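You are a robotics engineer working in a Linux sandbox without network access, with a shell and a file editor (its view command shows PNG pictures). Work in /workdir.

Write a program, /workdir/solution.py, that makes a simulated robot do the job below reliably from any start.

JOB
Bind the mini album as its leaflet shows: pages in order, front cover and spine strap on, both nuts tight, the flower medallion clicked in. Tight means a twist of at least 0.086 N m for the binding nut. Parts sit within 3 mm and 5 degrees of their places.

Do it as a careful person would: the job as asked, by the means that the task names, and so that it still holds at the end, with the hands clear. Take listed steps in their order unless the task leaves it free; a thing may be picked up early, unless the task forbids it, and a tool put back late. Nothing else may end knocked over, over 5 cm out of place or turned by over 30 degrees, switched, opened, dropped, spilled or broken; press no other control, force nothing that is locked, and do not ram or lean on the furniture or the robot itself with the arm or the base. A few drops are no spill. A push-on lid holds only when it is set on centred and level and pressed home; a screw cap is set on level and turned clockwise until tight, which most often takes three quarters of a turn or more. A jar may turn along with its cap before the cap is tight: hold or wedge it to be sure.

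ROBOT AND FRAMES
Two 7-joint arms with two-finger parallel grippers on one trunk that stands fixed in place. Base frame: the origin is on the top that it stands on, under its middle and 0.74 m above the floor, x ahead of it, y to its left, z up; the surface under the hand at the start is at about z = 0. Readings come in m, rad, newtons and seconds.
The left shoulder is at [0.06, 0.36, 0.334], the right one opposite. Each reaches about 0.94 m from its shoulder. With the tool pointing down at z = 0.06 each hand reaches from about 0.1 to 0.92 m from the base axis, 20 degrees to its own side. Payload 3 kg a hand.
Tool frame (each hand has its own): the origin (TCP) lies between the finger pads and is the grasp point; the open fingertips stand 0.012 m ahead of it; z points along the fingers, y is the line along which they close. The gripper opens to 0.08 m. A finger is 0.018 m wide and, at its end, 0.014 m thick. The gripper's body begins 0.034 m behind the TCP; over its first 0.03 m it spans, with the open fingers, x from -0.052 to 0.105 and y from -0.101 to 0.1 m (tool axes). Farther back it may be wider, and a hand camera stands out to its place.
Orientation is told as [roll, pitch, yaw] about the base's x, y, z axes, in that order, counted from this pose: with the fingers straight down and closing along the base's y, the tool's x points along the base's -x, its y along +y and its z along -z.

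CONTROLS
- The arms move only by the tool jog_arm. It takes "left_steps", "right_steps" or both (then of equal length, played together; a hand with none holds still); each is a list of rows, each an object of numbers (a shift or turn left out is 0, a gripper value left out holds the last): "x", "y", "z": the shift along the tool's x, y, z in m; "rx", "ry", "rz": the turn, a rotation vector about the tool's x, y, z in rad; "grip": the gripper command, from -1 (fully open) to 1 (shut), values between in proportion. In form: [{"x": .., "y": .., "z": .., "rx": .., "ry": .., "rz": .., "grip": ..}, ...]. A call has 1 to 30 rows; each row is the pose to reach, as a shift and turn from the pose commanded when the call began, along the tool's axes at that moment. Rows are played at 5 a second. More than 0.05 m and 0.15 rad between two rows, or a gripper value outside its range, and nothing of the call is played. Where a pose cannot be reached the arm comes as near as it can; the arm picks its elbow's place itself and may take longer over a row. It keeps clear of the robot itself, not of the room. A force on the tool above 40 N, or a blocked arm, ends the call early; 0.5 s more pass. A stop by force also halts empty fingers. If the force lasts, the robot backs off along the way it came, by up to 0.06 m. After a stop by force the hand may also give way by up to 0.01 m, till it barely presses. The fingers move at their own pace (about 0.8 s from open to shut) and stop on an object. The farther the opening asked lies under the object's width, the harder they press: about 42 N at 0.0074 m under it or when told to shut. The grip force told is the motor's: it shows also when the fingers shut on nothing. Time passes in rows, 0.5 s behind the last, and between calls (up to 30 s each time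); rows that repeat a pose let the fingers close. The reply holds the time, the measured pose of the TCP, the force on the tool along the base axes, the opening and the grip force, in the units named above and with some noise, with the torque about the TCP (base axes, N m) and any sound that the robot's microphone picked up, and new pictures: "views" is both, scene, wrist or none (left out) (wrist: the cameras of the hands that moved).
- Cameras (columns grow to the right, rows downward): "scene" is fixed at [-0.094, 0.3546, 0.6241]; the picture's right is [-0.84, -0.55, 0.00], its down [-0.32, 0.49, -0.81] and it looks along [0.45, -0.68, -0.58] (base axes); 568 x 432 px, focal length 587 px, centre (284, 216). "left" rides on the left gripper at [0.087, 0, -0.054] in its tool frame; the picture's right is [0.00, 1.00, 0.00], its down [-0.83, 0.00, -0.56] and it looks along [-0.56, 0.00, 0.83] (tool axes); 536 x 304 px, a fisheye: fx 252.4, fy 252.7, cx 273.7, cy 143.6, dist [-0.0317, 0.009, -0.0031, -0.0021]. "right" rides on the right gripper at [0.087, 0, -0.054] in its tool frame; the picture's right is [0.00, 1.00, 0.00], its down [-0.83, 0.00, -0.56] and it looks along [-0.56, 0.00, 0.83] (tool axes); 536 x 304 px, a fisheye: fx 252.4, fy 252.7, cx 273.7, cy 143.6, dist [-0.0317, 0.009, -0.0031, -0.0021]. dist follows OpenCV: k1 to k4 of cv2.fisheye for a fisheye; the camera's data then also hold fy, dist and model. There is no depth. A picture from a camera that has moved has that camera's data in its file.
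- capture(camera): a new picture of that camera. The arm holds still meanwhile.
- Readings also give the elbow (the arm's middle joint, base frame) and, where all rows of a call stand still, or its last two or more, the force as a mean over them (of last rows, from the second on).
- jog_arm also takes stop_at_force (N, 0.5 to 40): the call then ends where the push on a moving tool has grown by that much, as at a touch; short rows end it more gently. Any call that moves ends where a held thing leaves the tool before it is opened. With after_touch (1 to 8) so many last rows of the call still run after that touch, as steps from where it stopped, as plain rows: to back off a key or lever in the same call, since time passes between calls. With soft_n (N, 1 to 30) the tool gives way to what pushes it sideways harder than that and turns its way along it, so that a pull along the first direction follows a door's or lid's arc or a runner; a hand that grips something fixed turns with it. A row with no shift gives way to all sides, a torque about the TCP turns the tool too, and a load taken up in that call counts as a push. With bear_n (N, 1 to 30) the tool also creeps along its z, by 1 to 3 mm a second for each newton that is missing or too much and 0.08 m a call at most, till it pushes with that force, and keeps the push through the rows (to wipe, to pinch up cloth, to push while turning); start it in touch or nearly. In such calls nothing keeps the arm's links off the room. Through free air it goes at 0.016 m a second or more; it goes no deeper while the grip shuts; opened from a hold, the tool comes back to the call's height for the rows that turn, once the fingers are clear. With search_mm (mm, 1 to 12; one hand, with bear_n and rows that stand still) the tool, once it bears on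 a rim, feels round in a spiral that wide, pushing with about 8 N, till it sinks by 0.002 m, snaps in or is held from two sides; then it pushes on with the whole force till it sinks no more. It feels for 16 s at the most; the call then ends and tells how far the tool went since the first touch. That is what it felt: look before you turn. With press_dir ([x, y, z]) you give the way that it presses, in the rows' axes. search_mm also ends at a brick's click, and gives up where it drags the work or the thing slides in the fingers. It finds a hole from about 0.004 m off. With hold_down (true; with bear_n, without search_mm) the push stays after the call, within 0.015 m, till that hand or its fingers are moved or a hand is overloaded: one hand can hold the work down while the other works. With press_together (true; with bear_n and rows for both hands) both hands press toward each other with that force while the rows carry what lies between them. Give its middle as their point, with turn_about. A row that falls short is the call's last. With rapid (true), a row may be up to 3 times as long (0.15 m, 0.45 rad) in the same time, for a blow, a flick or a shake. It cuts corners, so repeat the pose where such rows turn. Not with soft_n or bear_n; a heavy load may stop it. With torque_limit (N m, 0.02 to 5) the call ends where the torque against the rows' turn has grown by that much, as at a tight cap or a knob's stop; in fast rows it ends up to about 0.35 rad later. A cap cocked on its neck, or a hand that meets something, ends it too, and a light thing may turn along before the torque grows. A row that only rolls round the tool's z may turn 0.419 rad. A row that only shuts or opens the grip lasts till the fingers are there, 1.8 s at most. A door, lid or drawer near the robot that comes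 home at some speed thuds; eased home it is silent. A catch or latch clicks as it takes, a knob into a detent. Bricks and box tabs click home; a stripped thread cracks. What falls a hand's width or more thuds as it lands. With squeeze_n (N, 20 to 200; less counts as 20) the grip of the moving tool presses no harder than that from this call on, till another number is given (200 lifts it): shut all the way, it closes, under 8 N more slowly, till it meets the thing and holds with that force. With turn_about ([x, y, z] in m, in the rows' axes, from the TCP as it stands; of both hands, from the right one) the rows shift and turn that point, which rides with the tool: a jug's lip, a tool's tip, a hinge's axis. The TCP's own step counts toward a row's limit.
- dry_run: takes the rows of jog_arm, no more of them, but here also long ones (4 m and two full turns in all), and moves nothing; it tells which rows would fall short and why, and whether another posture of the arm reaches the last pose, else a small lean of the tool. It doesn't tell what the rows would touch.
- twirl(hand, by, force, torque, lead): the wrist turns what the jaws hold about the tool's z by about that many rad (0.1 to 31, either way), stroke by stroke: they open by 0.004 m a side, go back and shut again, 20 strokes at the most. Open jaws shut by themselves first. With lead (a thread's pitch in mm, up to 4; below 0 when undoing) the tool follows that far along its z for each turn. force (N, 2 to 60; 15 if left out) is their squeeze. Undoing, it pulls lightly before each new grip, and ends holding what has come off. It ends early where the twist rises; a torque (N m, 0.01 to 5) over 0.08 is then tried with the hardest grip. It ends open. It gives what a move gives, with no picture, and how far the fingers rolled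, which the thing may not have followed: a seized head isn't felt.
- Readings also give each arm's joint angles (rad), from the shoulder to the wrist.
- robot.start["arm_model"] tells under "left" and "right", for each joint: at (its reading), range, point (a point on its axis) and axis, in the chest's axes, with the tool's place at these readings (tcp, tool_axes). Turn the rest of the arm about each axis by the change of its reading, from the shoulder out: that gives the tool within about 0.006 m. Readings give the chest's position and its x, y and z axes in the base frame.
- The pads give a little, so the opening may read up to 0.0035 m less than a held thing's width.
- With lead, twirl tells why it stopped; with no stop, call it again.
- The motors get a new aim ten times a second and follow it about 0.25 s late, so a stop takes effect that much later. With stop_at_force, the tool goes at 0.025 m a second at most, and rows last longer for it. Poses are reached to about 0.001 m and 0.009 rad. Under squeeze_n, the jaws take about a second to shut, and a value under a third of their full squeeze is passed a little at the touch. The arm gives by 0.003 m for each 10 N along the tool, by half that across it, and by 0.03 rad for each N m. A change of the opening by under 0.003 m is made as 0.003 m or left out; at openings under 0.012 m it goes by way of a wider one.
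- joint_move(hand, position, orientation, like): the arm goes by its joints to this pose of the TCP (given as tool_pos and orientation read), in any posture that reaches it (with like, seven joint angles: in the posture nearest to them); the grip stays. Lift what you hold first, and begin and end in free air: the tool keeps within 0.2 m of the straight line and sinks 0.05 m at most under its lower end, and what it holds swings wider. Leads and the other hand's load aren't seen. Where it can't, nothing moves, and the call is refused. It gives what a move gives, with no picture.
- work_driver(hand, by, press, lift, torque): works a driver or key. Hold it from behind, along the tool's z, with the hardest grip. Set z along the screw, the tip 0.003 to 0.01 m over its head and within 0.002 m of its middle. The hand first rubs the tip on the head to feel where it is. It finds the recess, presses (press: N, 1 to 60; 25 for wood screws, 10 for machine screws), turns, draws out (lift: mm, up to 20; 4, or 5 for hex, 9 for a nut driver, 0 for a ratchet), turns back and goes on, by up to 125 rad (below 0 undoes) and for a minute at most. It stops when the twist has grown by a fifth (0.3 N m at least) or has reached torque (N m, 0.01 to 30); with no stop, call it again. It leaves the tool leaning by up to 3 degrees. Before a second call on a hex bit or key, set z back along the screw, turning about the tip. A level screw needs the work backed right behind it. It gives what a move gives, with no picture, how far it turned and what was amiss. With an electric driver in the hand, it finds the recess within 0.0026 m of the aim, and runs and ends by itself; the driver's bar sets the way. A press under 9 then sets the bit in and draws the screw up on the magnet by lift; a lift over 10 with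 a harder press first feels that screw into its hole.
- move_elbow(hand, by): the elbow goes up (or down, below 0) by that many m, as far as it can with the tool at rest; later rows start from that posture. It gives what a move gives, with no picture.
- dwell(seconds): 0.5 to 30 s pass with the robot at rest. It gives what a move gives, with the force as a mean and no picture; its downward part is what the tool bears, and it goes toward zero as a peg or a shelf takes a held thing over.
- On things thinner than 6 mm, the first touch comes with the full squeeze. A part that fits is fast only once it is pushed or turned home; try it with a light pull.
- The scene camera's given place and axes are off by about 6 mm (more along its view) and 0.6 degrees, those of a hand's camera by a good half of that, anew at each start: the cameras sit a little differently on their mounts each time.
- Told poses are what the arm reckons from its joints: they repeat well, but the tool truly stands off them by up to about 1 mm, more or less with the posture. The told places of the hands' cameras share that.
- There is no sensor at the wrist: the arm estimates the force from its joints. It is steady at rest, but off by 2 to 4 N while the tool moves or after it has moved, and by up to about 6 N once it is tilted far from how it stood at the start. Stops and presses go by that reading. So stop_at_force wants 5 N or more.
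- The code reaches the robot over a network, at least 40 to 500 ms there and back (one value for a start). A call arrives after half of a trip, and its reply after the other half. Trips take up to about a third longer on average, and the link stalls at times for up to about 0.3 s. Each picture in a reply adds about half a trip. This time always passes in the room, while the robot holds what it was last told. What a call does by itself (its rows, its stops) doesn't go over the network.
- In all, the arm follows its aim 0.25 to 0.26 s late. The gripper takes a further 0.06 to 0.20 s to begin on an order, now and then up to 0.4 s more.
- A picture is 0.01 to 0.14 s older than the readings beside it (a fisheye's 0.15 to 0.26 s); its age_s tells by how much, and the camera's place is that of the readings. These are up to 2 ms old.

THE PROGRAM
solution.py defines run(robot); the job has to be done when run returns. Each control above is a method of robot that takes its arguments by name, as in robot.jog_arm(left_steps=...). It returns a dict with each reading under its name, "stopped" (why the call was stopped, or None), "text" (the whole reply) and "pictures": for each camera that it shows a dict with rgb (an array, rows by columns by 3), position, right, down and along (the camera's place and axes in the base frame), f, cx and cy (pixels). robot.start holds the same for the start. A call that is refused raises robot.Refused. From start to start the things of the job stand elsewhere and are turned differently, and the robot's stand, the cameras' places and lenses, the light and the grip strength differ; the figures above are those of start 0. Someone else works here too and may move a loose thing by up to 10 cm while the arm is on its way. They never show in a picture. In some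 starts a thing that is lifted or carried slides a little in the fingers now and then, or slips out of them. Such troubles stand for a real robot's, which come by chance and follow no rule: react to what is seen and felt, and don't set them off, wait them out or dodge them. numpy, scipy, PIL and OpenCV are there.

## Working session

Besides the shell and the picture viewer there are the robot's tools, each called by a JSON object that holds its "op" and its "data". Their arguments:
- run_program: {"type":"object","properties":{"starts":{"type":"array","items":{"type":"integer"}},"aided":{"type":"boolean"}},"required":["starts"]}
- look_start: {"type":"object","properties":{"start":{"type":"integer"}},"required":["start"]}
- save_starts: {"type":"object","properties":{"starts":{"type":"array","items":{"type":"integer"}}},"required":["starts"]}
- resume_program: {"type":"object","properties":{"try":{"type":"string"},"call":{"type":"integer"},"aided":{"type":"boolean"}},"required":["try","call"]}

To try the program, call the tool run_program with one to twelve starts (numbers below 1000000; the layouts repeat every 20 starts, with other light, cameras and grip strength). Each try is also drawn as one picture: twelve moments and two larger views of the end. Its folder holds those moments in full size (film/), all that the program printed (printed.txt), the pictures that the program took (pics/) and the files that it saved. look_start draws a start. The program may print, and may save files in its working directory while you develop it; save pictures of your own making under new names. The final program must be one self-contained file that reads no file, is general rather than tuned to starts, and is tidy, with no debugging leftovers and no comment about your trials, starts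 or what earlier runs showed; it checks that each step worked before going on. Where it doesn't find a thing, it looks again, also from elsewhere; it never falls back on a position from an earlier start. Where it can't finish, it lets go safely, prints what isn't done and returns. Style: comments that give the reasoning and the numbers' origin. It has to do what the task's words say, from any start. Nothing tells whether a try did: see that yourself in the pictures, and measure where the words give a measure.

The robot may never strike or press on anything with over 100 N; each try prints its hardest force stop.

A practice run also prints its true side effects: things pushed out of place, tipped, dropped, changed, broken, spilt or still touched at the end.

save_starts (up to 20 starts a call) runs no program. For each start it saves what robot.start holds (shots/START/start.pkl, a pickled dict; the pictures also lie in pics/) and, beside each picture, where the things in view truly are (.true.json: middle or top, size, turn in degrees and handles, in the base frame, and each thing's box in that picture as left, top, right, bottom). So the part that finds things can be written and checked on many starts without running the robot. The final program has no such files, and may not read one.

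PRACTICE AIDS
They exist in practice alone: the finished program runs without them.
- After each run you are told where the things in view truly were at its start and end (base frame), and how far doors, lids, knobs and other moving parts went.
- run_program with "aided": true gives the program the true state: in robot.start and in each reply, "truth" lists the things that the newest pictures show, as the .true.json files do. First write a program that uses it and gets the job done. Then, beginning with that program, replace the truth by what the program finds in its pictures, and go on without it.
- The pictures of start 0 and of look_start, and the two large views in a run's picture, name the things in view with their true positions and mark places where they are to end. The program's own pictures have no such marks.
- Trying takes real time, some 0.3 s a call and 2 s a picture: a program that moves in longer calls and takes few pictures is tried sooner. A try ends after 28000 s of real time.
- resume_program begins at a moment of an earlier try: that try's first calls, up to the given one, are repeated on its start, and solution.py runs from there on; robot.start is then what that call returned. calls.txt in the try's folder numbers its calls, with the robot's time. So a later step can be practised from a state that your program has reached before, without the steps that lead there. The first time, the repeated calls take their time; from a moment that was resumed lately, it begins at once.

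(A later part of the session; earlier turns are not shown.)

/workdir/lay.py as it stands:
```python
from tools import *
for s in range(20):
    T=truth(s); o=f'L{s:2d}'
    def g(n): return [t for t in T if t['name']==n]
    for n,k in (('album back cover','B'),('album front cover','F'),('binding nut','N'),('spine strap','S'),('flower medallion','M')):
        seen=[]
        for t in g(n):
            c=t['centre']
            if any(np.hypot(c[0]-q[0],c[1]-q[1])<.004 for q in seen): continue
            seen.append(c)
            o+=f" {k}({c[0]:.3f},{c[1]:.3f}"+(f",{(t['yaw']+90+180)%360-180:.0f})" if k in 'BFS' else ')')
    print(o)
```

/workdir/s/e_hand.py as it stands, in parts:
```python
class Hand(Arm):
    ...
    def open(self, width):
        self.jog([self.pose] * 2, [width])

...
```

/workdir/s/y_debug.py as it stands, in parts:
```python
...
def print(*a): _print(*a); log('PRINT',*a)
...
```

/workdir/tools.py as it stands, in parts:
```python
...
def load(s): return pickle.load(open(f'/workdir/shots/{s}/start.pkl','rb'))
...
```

```bash
cd /workdir && awk '/CHECKPOINT front/{f=1} f' runs/043_start14/log.txt | cut -c1-290 | head -120
```

```text
CHECKPOINT front 505.8
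put_in None
  v050 t513 left [244.0, -139.0, 71.7, 472.0, -2.0, -2.0] q3 -0.42 open 0.0229 F [1.1, -0.8, -1.5] Mz -0.12 g 0.0
sight spine strap [243.6, -138.4, 18.0, 472.1, 0.0, -0.0]
  v051 t518 left [220.9, -94.0, 71.4, 472.0, -2.0, -2.0] q3 -0.43 open 0.0229 F [3.1, -1.2, 0.2] Mz -0.01 g 0.2
sight spine strap [243.6, -137.8, 18.0, 473.4, 0.0, -0.0]
triangulate [244.3, -138.0, 17.0, 474.0, -8.1, 0.0] 1.0
close_in spine strap ('left', [0.0, 0.0], [244.2, -138.0, 17.2, 472.6, -0.0, -0.0], ('T', [244.0, -139.0, 21.0], 471, 0, [16.0, 25.0]))
PRINT A step did not work out: the fingers missed the spine strap
  v052 t540 left [349.3, -281.1, 65.3, 2.0, 0.0, 4.0] q3 -0.28 open 0.0252 F [-0.1, -1.2, -0.3] Mz -0.04 g 0.1
see_album [329.3, -280.1, -1641.8] share 0.81 ('T', [329.0, -281.0, 12.0], -1641, 0, [0.0, 24.0])
  v053 t545 left [244.4, -138.1, 70.6, 473.0, 2.0, 0.0] q3 -0.40 open 0.0222 F [0.6, -1.0, -0.7] Mz -0.07 g 0.1
sight spine strap [244.3, -138.6, 17.2, 464.3, -0.0, -0.0]
  v054 t550 left [221.3, -94.1, 71.0, 473.0, 2.0, 0.0] q3 -0.41 open 0.0222 F [3.4, -1.5, -1.2] Mz -0.19 g 0.0
sight spine strap [244.2, -138.6, 17.2, 464.4, -0.0, -0.0]
triangulate [244.3, -138.6, 17.1, 464.8, -3.8, 0.0] 1.0
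close_in spine strap ('left', [0.0, 0.0], [244.2, -138.6, 17.2, 464.2, -0.0, -0.0], ('T', [244.0, -139.0, 21.0], 471, 0, [16.0, 25.0]))
  v055 t564 left [243.5, -138.4, 30.4, 464.0, 2.0, 0.0] q3 -0.34 open 0.0074 F [2.2, -0.8, -0.5] Mz 0.02 g 23.2
see_load spine strap held [0.8, 0.9, -13.0, -0.0, -2.0, 0.0] at [243.7, -137.2, 17.4, 464.0, -0.0, 0.0] share 1.00 ('T', [244.0, -138.0, 21.0], 471, 0, [16.0, 25.0])
  v056 t574 left [417.4, -306.4, 65.5, -1637.0, 0.0, -2.0] q3 0.02 open 0.0074 F [1.5, 0.6, -0.2] Mz -0.01 g 23.8
see_album [328.8, -281.4, -1640.2] share 0.91 ('T', [329.0, -281.0, 12.0], -1641, 0, [0.0, 24.0])
see_load spine strap held [0.8, 0.9, -13.6, 0.0, -2.0, 0.0] at [418.3, -307.2, 51.9, -1637.0, -2.0, -2.0] share 1.00 ('T', [418.0, -306.0, 55.0], -1641, 0, [51.0, 60.0])
  v057 t580 left [348.8, -282.3, 56.0, -1637.0, 0.0, -2.0] q3 0.00 open 0.0074 F [1.6, -0.3, -0.4] Mz 0.01 g 23.8
see_load spine strap held [0.8, 0.9, -13.8, 0.0, -2.0, 0.0] at [349.6, -283.1, 42.2, -1637.0, -2.0, -2.0] share 0.89 ('T', [349.0, -282.0, 46.0], -1641, 0, [42.0, 51.0])
  v058 t588 left [349.1, -282.0, 35.1, -1637.0, 0.0, -2.0] q3 0.00 open 0.0074 F [0.7, -0.3, -0.4] Mz 0.01 g 23.8
see_load spine strap held [0.8, 0.9, -13.8, 0.0, -15.3, -0.0] at [349.9, -282.8, 21.3, -1637.0, -15.3, -2.0] share 0.94 ('T', [349.0, -282.0, 25.0], -1641, 0, [21.0, 30.0])
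  v059 t598 left [348.7, -282.6, 32.1, -1637.0, 0.0, -2.0] q3 0.01 open 0.0074 F [1.9, -0.7, 0.2] Mz 0.04 g 23.8
see_load spine strap held [0.8, 0.9, -13.8, 0.0, -104.1, -0.0] at [349.5, -283.4, 18.3, -1636.8, -104.1, -2.0] share 0.94 ('T', [349.0, -282.0, 22.0], -1641, 0, [17.0, 27.0])
  v060 t608 left [348.7, -282.3, 31.6, -1637.0, 0.0, -2.0] q3 0.01 open 0.0074 F [1.3, -1.4, -0.4] Mz -0.05 g 23.9
see_load spine strap held [0.8, 0.9, -13.8, 0.0, 28.7, -0.0] at [349.5, -283.1, 17.8, -1637.1, 28.7, -2.0] share 0.89 ('T', [349.0, -282.0, 22.0], -1641, 0, [17.0, 26.0])
  v061 t617 left [349.2, -283.6, 70.7, -1637.0, 0.0, -2.0] q3 0.01 open 0.0222 F [0.7, -0.6, -0.8] Mz 0.03 g 0.1
sight spine strap [349.1, -281.3, 17.3, -1639.1, -0.0, 0.0]
  v062 t621 left [400.1, -286.5, 70.7, -1637.0, 0.0, -2.0] q3 0.01 open 0.0222 F [1.2, -0.4, -0.3] Mz -0.04 g 0.1
sight spine strap [349.6, -281.3, 17.3, -1637.2, 0.0, 0.0]
close_in spine strap ('left', [0.0, 0.0], [349.1, -281.3, 17.3, -1639.1, -0.0, 0.0], ('T', [349.0, -282.0, 20.0], -1641, 0, [16.0, 25.0]))
CHECKPOINT strap 623.9
put_in None
  SWING left [400.0, 359.9, 500.0, 0.0, 0.0, 0.0] q3 0.0
  SWING right [218.6, -535.6, 65.4, -261.8, -250.0, -0.0] q3 -0.016
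  v063 t637 right [218.6, -535.6, 65.5, -262.0, -248.0, -2.0] q3 -0.02 open 0.03 F [1.2, 1.5, 0.6] Mz -0.08 g 0.0
sight binding nut [218.7, -535.7, 20.0, -0.0, -0.0, -0.0]
  v064 t641 right [205.6, -583.6, 65.3, -262.0, -250.0, -2.0] q3 -0.10 open 0.03 F [0.5, 2.4, 0.7] Mz -0.15 g 0.1
sight binding nut [218.5, -536.0, 20.0, -0.0, -0.0, 0.0]
triangulate [219.3, -535.9, 19.5, 0.0, -0.0, 0.0] 1.0
close_in binding nut ('right', [-261.8, -250.0], [219.3, -535.9, 19.5, 0.0, -0.0, 0.0], ('T', [219.0, -536.0, 14.0], 2897, 0, [8.0, 20.0]))
  JOG False row 2 (right hand): the force on the tool changed by as muc [219.5, -535.6, 29.7, -261.4, -254.0, 4.0] [219.7, -535.9, 33.2, -263.0, -255.0, 5.0] [0.3, 0.9, 2.9] []
PRINT A step did not work out: the fingers have no room round the binding nut
  SWING right [400.0, -360.1, 500.0, 0.0, 0.0, 0.0] q3 0.002
  SWING left [348.8, -281.4, 65.0, 0.0, 0.0, 0.0] q3 0.014
  v065 t664 left [349.0, -280.9, 64.9, -2.0, 0.0, 0.0] q3 0.01 open 0.0222 F [3.0, 0.1, 0.9] Mz 0.01 g 0.0
see_album [327.9, -280.1, -1635.4] share 0.84 ('T', [328.0, -280.0, 12.0], -1641, 0, [0.0, 24.0])
  SWING left [400.0, 359.9, 500.0, 0.0, 0.0, 0.0] q3 -0.002
  SWING right [219.3, -535.9, 65.0, -261.8, -250.0, 0.0] q3 -0.154
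  v066 t676 right [219.6, -536.1, 64.6, -260.0, -250.0, 2.0] q3 -0.15 open 0.03 F [0.7, 0.8, -0.8] Mz 0.06 g 0.1
sight binding nut [219.2, -535.9, 19.5, 0.0, -0.0, -0.0]
  v067 t680 right [206.1, -583.9, 64.6, -260.0, -250.0, 2.0] q3 -0.23 open 0.03 F [0.2, 1.6, 0.2] Mz -0.19 g 0.0
sight binding nut [219.5, -535.8, 19.5, 0.0, -0.0, 0.0]
triangulate [218.9, -535.8, 19.8, 0.0, -0.0, 0.0] 0.7692307692307693
close_in binding nut ('right', [-261.8, -250.0], [218.9, -535.8, 19.8, 0.0, -0.0, 0.0], ('T', [219.0, -536.0, 14.0], 2897, 0, [8.0, 20.0]))
  JOG False row 2 (right hand): the force on the tool changed by as muc [218.8, -535.9, 30.6, -265.4, -249.0, -4.0] [219.1, -536.0, 33.3, -265.0, -250.0, 3.0] [-2.2, 1.1, 1.2] []
  v068 t692 right [219.5, -536.1, 65.3, -265.0, -250.0, 2.0] q3 -0.16 open 0.03 F [-0.1, 1.4, 0.4] Mz -0.22 g 0.1
  JOG False row 8 (right hand): the force on the tool changed by as muc [218.9, -535.8, 26.8, -265.0, -250.0, 3.0] [219.2, -535.9, 33.6, -263.0, -250.0, 2.0] [-0.8, 1.9, 2.3] []
drag binding nut [218.9, -535.8, 19.8, 0.0, -0.0, 0.0] [178.9, -595.8, 19.8, 0.0, -0.0, 0.0]
PRINT A step did not work out: the fingers have no room round the binding nut
  SWING right [400.0, -360.1, 500.0, 0.0, 0.0, 0.0] q3 -0.002
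  SWING left [347.9, -280.1, 65.0, 0.0, 0.0, 0.0] q3 0.023
  v069 t717 left [348.0, -280.5, 64.7, -2.0, 0.0, 0.0] q3 0.02 open 0.0222 F [0.7, -0.9, -0.9] Mz -0.13 g 0.0
see_album [327.9, -280.2, -1634.8] share 0.88 ('T', [328.0, -280.0, 12.0], -1641, 0, [0.0, 24.0])
  SWING left [400.0, 359.9, 500.0, 0.0, 0.0, 0.0] q3 -0.003
  SWING right [178.9, -595.8, 65.2, -261.8, -250.0, 0.0] q3 -0.138
  v070 t730 right [178.7, -595.9, 65.2, -267.0, -249.0, 4.0] q3 -0.14 open 0.0303 F [0.4, 0.4, 1.1] Mz -0.05 g 0.0
sight binding nut [182.7, -594.0, 19.8, 0.0, -0.0, 0.0]
  v071 t734 right [191.8, -547.8, 65.1, -260.0, -250.0, 0.0] q3 -0.06 open 0.0303 F [0.1, 1.1, 0.4] Mz 0.02 g 0.2
sight binding nut [182.3, -593.8, 19.8, 0.0, -0.0, -0.0]
triangulate [182.3, -593.9, 20.0, 0.0, -0.0, -0.0] 0.9230769230769231
close_in binding nut ('right', [-261.8, -250.0], [182.3, -593.9, 20.0, 0.0, -0.0, -0.0], ('T', [182.0, -595.0, 14.0], 2897, 0, [8.0, 20.0]))
  JOG False row 2 (right hand): the force on the tool changed by as muc [182.0, -593.8, 30.6, -265.4, -250.0, -2.0] [182.0, -594.1, 33.4, -257.0, -251.0, 3.0] [0.2, 1.2, 1.9] []
PRINT A step did not work out: the fingers have no room round the binding nut
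  SWING right [400.0, -360.1, 500.0, 0.0, 0.0, 0.0] q3 0.003
  SWING left [347.9, -280.2, 65.0, 0.0, 0.0, 0.0] q3 0.017
  v072 t756 left [347.6, -280.4, 65.0, -2.0, 0.0, 0.0] q3 0.02 open 0.0222 F [2.3, -1.2, -0.4] Mz -0.06 g 0.0
see_album [327.7, -280.0, -1634.6] share 0.88 ('T', [328.0, -280.0, 12.0], -1641, 0, [0.0, 24.0])
  SWING left [400.0, 359.9, 500.0, 0.0, 0.0, 0.0] q3 -0.002
  SWING right [182.3, -593.9, 65.3, -261.8, -250.0, -0.0] q3 -0.082
  v073 t768 right [182.2, -593.3, 65.4, -260.0, -252.0, 2.0] q3 -0.08 open 0.0303 F [-0.2, 0.3, -0.2] Mz 0.05 g 0.2
sight binding nut [181.7, -593.9, 20.0, 0.0, -0.0, -0.0]
  v074 t772 right [195.5, -545.4, 65.3, -260.0, -252.0, 2.0] q3 -0.00 open 0.0303 F [-0.9, 0.5, 1.0] Mz 0.1 g 0.1
sight binding nut [182.3, -594.0, 20.0, 0.0, -0.0, -0.0]
triangulate [182.1, -594.0, 19.9, 0.0, -0.0, -0.0] 0.7692307692307693
close_in binding nut ('right', [-261.8, -250.0], [182.1, -594.0, 19.9, 0.0, -0.0, -0.0], ('T', [182.0, -595.0, 14.0], 2897, 0, [8.0, 20.0]))
  JOG False row 2 (right hand): the force on the tool changed by as muc [181.6, -593.9, 30.5, -265.4, -252.0, 1.0] [182.5, -594.0, 33.6, -262.0, -248.0, 0.0] [0.0, 0.1, 2.6] []
  v075 t784 right [182.3, -594.3, 64.0, -262.0, -248.0, -2.0] q3 -0.02 open 0.0303 F [0.2, 0.5, -0.4] Mz -0.27 g 0.0
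  JOG False row 9 (right hand): the force on the tool changed by as muc [182.1, -594.0, 26.9, -262.0, -248.0, 0.0] [182.3, -593.7, 33.5, -262.0, -248.0, -2.0] [-0.7, 1.3, 1.8] []
drag binding nut [182.1, -594.0, 19.9, 0.0, -0.0, -0.0] [152.1, -654.0, 19.9, 0.0, -0.0, -0.0]
PRINT A step did not work out: the fingers have no room round the binding nut
  SWING right [400.0, -360.1, 500.0, 0.0, 0.0, 0.0] q3 0.002
  SWING left [347.7, -280.0, 65.0, -0.0, 0.0, 0.0] q3 0.009
  v076 t809 left [347.8, -280.1, 64.6, -2.0, 0.0, 0.0] q3 0.01 open 0.0222 F [1.2, -0.6, 0.7] Mz 0.04 g 0.0
see_album [327.9, -280.3, -1635.3] share 0.91 ('T', [328.0, -280.0, 12.0], -1641, 0, [0.0, 24.0])
  SWING left [400.0, 359.9, 500.0, 0.0, 0.0, 0.0] q3 0.0
  JOG False ght hand): the force on the tool passed its limit at 85 N ( [152.1, -654.0, 65.2, 0.0, -250.0, -0.0] [205.4, -650.8, 271.4, -592.0, 285.0, 316.0] [-2.0, 1.8, -1.9] ['the right wrist leant on something, up to 47 N', 'hardest press of base, trunk or arm so far: 47 N']
  SWING right [152.1, -654.0, 65.2, 0.0, -250.0, -0.0] q3 -0.569
PRINT A step did not work out: the right hand stopped on its way (stopped (right hand): the force on the tool passed its limit at 85 N (the readings are from after the stop); the commanded pose is now the measured one)
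  JOG True  [400.0, -360.1, 500.0, 0.0, 0.0, 0.0] [400.4, -360.4, 500.1, -4.0, 2.0, -2.0] [-2.0, 0.5, 0.9] ['the right wrist leant on something, up to 14 N']
  SWING right [400.0, -360.1, 500.0, 0.0, 0.0, 0.0] q3 0.002
  SWING left [347.9, -280.3, 65.0, 0.0, 0.0, 0.0] q3 0.023
  v077 t828 left [347.7, -280.2, 64.7, -2.0, 0.0, 0.0] q3 0.02 open 0.0222 F [0.6, 0.7, -0.2] Mz -0.03 g 0.0
see_album [327.8, -280.0, -1635.4] share 0.91 ('T', [328.0, -280.0, 12.0], -1641, 0, [0.0, 24.0])
  SWING left [400.0, 359.9, 500.0, 0.0, 0.0, 0.0] q3 -0.002
  SWING right [152.1, -654.0, 65.2, 0.0, -250.0, -0.0] q3 -0.171
  v078 t841 right [151.7, -653.9, 64.9, 2.0, -253.0, -2.0] q3 -0.17 open 0.03 F [-0.3, 2.3, 0.6] Mz -0.09 g 0.1
sight binding nut [155.2, -654.5, 19.9, 0.0, -0.0, 0.0]
  v079 t845 right [151.6, -604.0, 65.5, 0.0, -253.0, -2.0] q3 -0.12 open 0.03 F [0.0, 0.7, 0.2] Mz 0.11 g 0.0
sight binding nut [155.2, -654.4, 19.9, 0.0, -0.0, -0.0]
triangulate [155.2, -654.5, 19.9, 0.0, -0.0, -0.0] 1.0
close_in binding nut ('right', [0.0, -250.0], [155.2, -654.5, 19.9, 0.0, -0.0, -0.0], ('T', [155.0, -655.0, 14.0], 2880, 0, [8.0, 20.0]))
  JOG False row 2 (right hand): the force on the tool changed by as muc [155.4, -654.6, 30.0, 1.0, -247.0, -5.0] [154.4, -654.5, 32.7, 0.0, -242.0, -2.0] [-0.9, 1.0, 1.4] []
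PRINT A step did not work out: the fingers have no room round the binding nut
  SWING right [400.0, -360.1, 500.0, 0.0, 0.0, 0.0] q3 0.002
  SWING left [347.8, -280.0, 65.0, -0.0, 0.0, 0.0] q3 0.01
```

View /workdir/runs/043_start14/film.png

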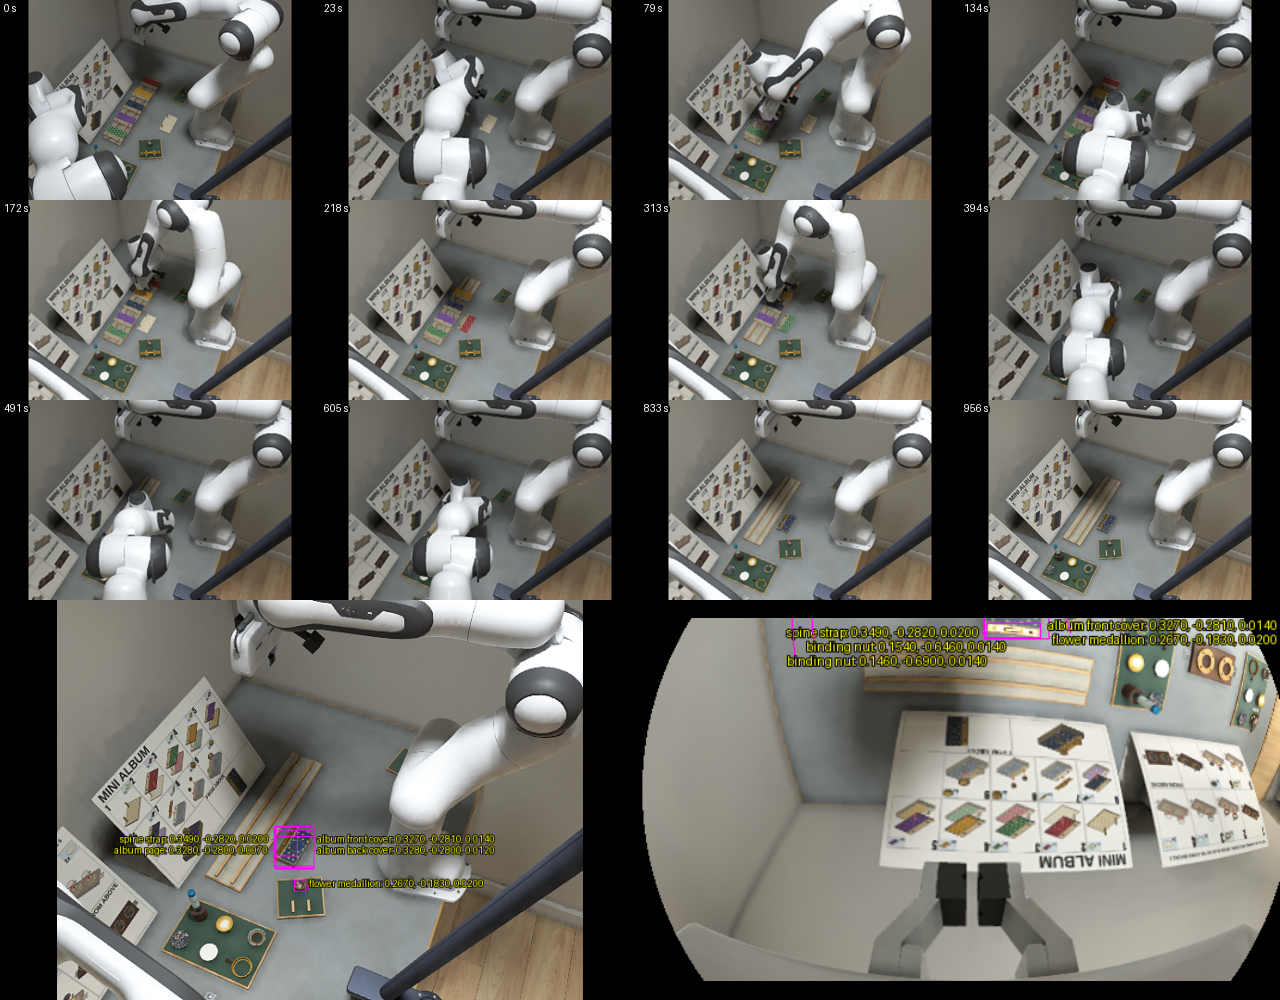

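```bash
cd /workdir && python lay.py; grep -n "binding nut" runs/043_start14/log.txt | head -3 | cut -c1-300; python - <<'EOF'
import pickle,glob
last=None
for f in sorted(glob.glob('/workdir/runs/043_start14/v*.pkl'))[:64]:
    d=pickle.load(open(f,'rb')); n=[(t['centre'],t['yaw']) for t in d['truth'] or [] if t['name'] in('binding nut','nut board')]
    if n and n!=last: print(f[-8:],d['side'],n); last=n
EOF
```

```text
L 0 B(0.261,-0.221,-173) F(0.429,-0.251,2) N(0.224,-0.385) N(0.225,-0.431) S(0.203,-0.059,25) M(0.224,-0.105)
L 1 B(0.266,-0.117,168) F(0.434,-0.126,2) N(0.178,-0.249) N(0.207,-0.284) S(0.234,0.051,7) M(0.241,0.001)
L 2 B(0.163,-0.083,-4) F(0.308,-0.121,0) N(0.105,-0.170) N(0.117,-0.218) S(0.163,0.062,21) M(0.181,0.016)
L 3 B(0.271,-0.089,-24) F(0.435,-0.128,0) N(0.273,-0.221) N(0.284,-0.286) S(0.303,0.081,-7) M(0.297,0.031)
L 4 B(0.245,-0.128,13) F(0.433,-0.161,3) N(0.292,-0.248) N(0.293,-0.298) S(0.162,0.034,28) M(0.186,-0.010)
L 5 B(0.189,-0.060,-12) F(0.321,-0.150,2) N(0.108,-0.160) N(0.097,-0.195) S(0.134,0.087,-3) M(0.132,0.037)
L 6 B(0.201,-0.082,29) F(0.381,-0.111,2) N(0.210,-0.233) N(0.190,-0.278) S(0.222,0.081,-10) M(0.213,0.032)
L 7 B(0.232,-0.121,-2) F(0.370,-0.138,-2) S(0.214,0.071,-36) M(0.185,0.030)
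L 8 B(0.240,-0.078,8) F(0.370,-0.152,3) S(0.199,0.094,-3) M(0.197,0.044)
L 9 B(0.231,-0.104,73) F(0.384,-0.116,-2) N(0.250,-0.224) N(0.245,-0.305) S(0.202,0.106,-26) M(0.180,0.061)
L10 B(0.259,-0.169,2) F(0.409,-0.157,0) N(0.214,-0.291) N(0.240,-0.334) S(0.263,-0.023,21) M(0.281,-0.070)
L11 B(0.187,-0.067,-25) F(0.364,-0.093,-1) S(0.165,0.085,8) M(0.172,0.035)
L12 B(0.128,-0.079,-108) F(0.327,-0.072,-1) S(0.188,0.117,-20) M(0.171,0.070)
L13 B(0.179,-0.071,-162) F(0.377,-0.065,2) N(0.143,-0.167) N(0.110,-0.225) S(0.203,0.090,-26) M(0.181,0.046)
L14 B(0.230,-0.324,-94) F(0.427,-0.340,-3) N(0.223,-0.507) N(0.219,-0.536) S(0.244,-0.139,27) M(0.267,-0.183)
L15 B(0.292,-0.173,-5) F(0.437,-0.164,0) N(0.197,-0.255) N(0.204,-0.305) S(0.153,-0.031,4) M(0.166,-0.071)
L16 B(0.278,-0.112,-9) F(0.431,-0.164,4) N(0.300,-0.232) N(0.280,-0.277) S(0.247,0.048,4) M(0.243,-0.015)
L17 B(0.283,-0.132,1) F(0.423,-0.160,3) N(0.300,-0.224) N(0.274,-0.267) S(0.184,0.007,-14) M(0.172,-0.042)
L18 B(0.232,-0.115,8) F(0.361,-0.073,-1) N(0.203,-0.205) N(0.210,-0.254) S(0.182,0.072,17) M(0.197,0.025)
L19 B(0.159,-0.081,10) F(0.326,-0.154,-4) N(0.123,-0.171) N(0.119,-0.221) S(0.170,0.124,-20) M(0.153,0.077)
35:binding nut [[218.6, -535.6, 20.0, -0.0], [222.9, -506.0, 20.0, -0.0], [272.8, -123.5, 20.0, -0.0]]
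189:sight binding nut [218.7, -535.7, 20.0, -0.0, -0.0, -0.0]
191:sight binding nut [218.5, -536.0, 20.0, -0.0, -0.0, 0.0]
v001.pkl left [([0.223, -0.507, 0.014], 168.0), ([0.219, -0.536, 0.014], 76.0)]
v004.pkl left [([0.223, -0.507, 0.014], 168.0), ([0.219, -0.536, 0.014], 76.0), ([0.225, -0.512, 0.004], -104.0)]
v005.pkl left [([0.223, -0.507, 0.014], 168.0), ([0.219, -0.536, 0.014], 76.0)]
v008.pkl right [([0.223, -0.507, 0.014], 168.0), ([0.219, -0.536, 0.014], 76.0), ([0.225, -0.512, 0.004], -104.0)]
v010.pkl right [([0.223, -0.507, 0.014], 168.0), ([0.219, -0.536, 0.014], 76.0)]
v012.pkl left [([0.223, -0.507, 0.014], 168.0), ([0.219, -0.536, 0.014], 76.0), ([0.225, -0.512, 0.004], -104.0)]
v013.pkl left [([0.223, -0.507, 0.014], 168.0), ([0.219, -0.536, 0.014], 76.0)]
v014.pkl right [([0.223, -0.507, 0.014], 168.0), ([0.219, -0.536, 0.014], 76.0), ([0.225, -0.512, 0.004], -104.0)]
v021.pkl left [([0.223, -0.507, 0.014], 168.0), ([0.219, -0.536, 0.014], 76.0)]
v023.pkl left [([0.223, -0.507, 0.014], 168.0), ([0.219, -0.536, 0.014], 76.0), ([0.225, -0.512, 0.004], -104.0)]
v035.pkl left [([0.223, -0.507, 0.014], 168.0), ([0.219, -0.536, 0.014], 76.0)]
v037.pkl left [([0.223, -0.507, 0.014], 168.0), ([0.219, -0.536, 0.014], 76.0), ([0.225, -0.512, 0.004], -104.0)]
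v050.pkl left [([0.223, -0.507, 0.014], 168.0), ([0.219, -0.536, 0.014], 76.0)]
v056.pkl left [([0.223, -0.507, 0.014], 168.0), ([0.219, -0.536, 0.014], 76.0), ([0.225, -0.512, 0.004], -104.0)]
```

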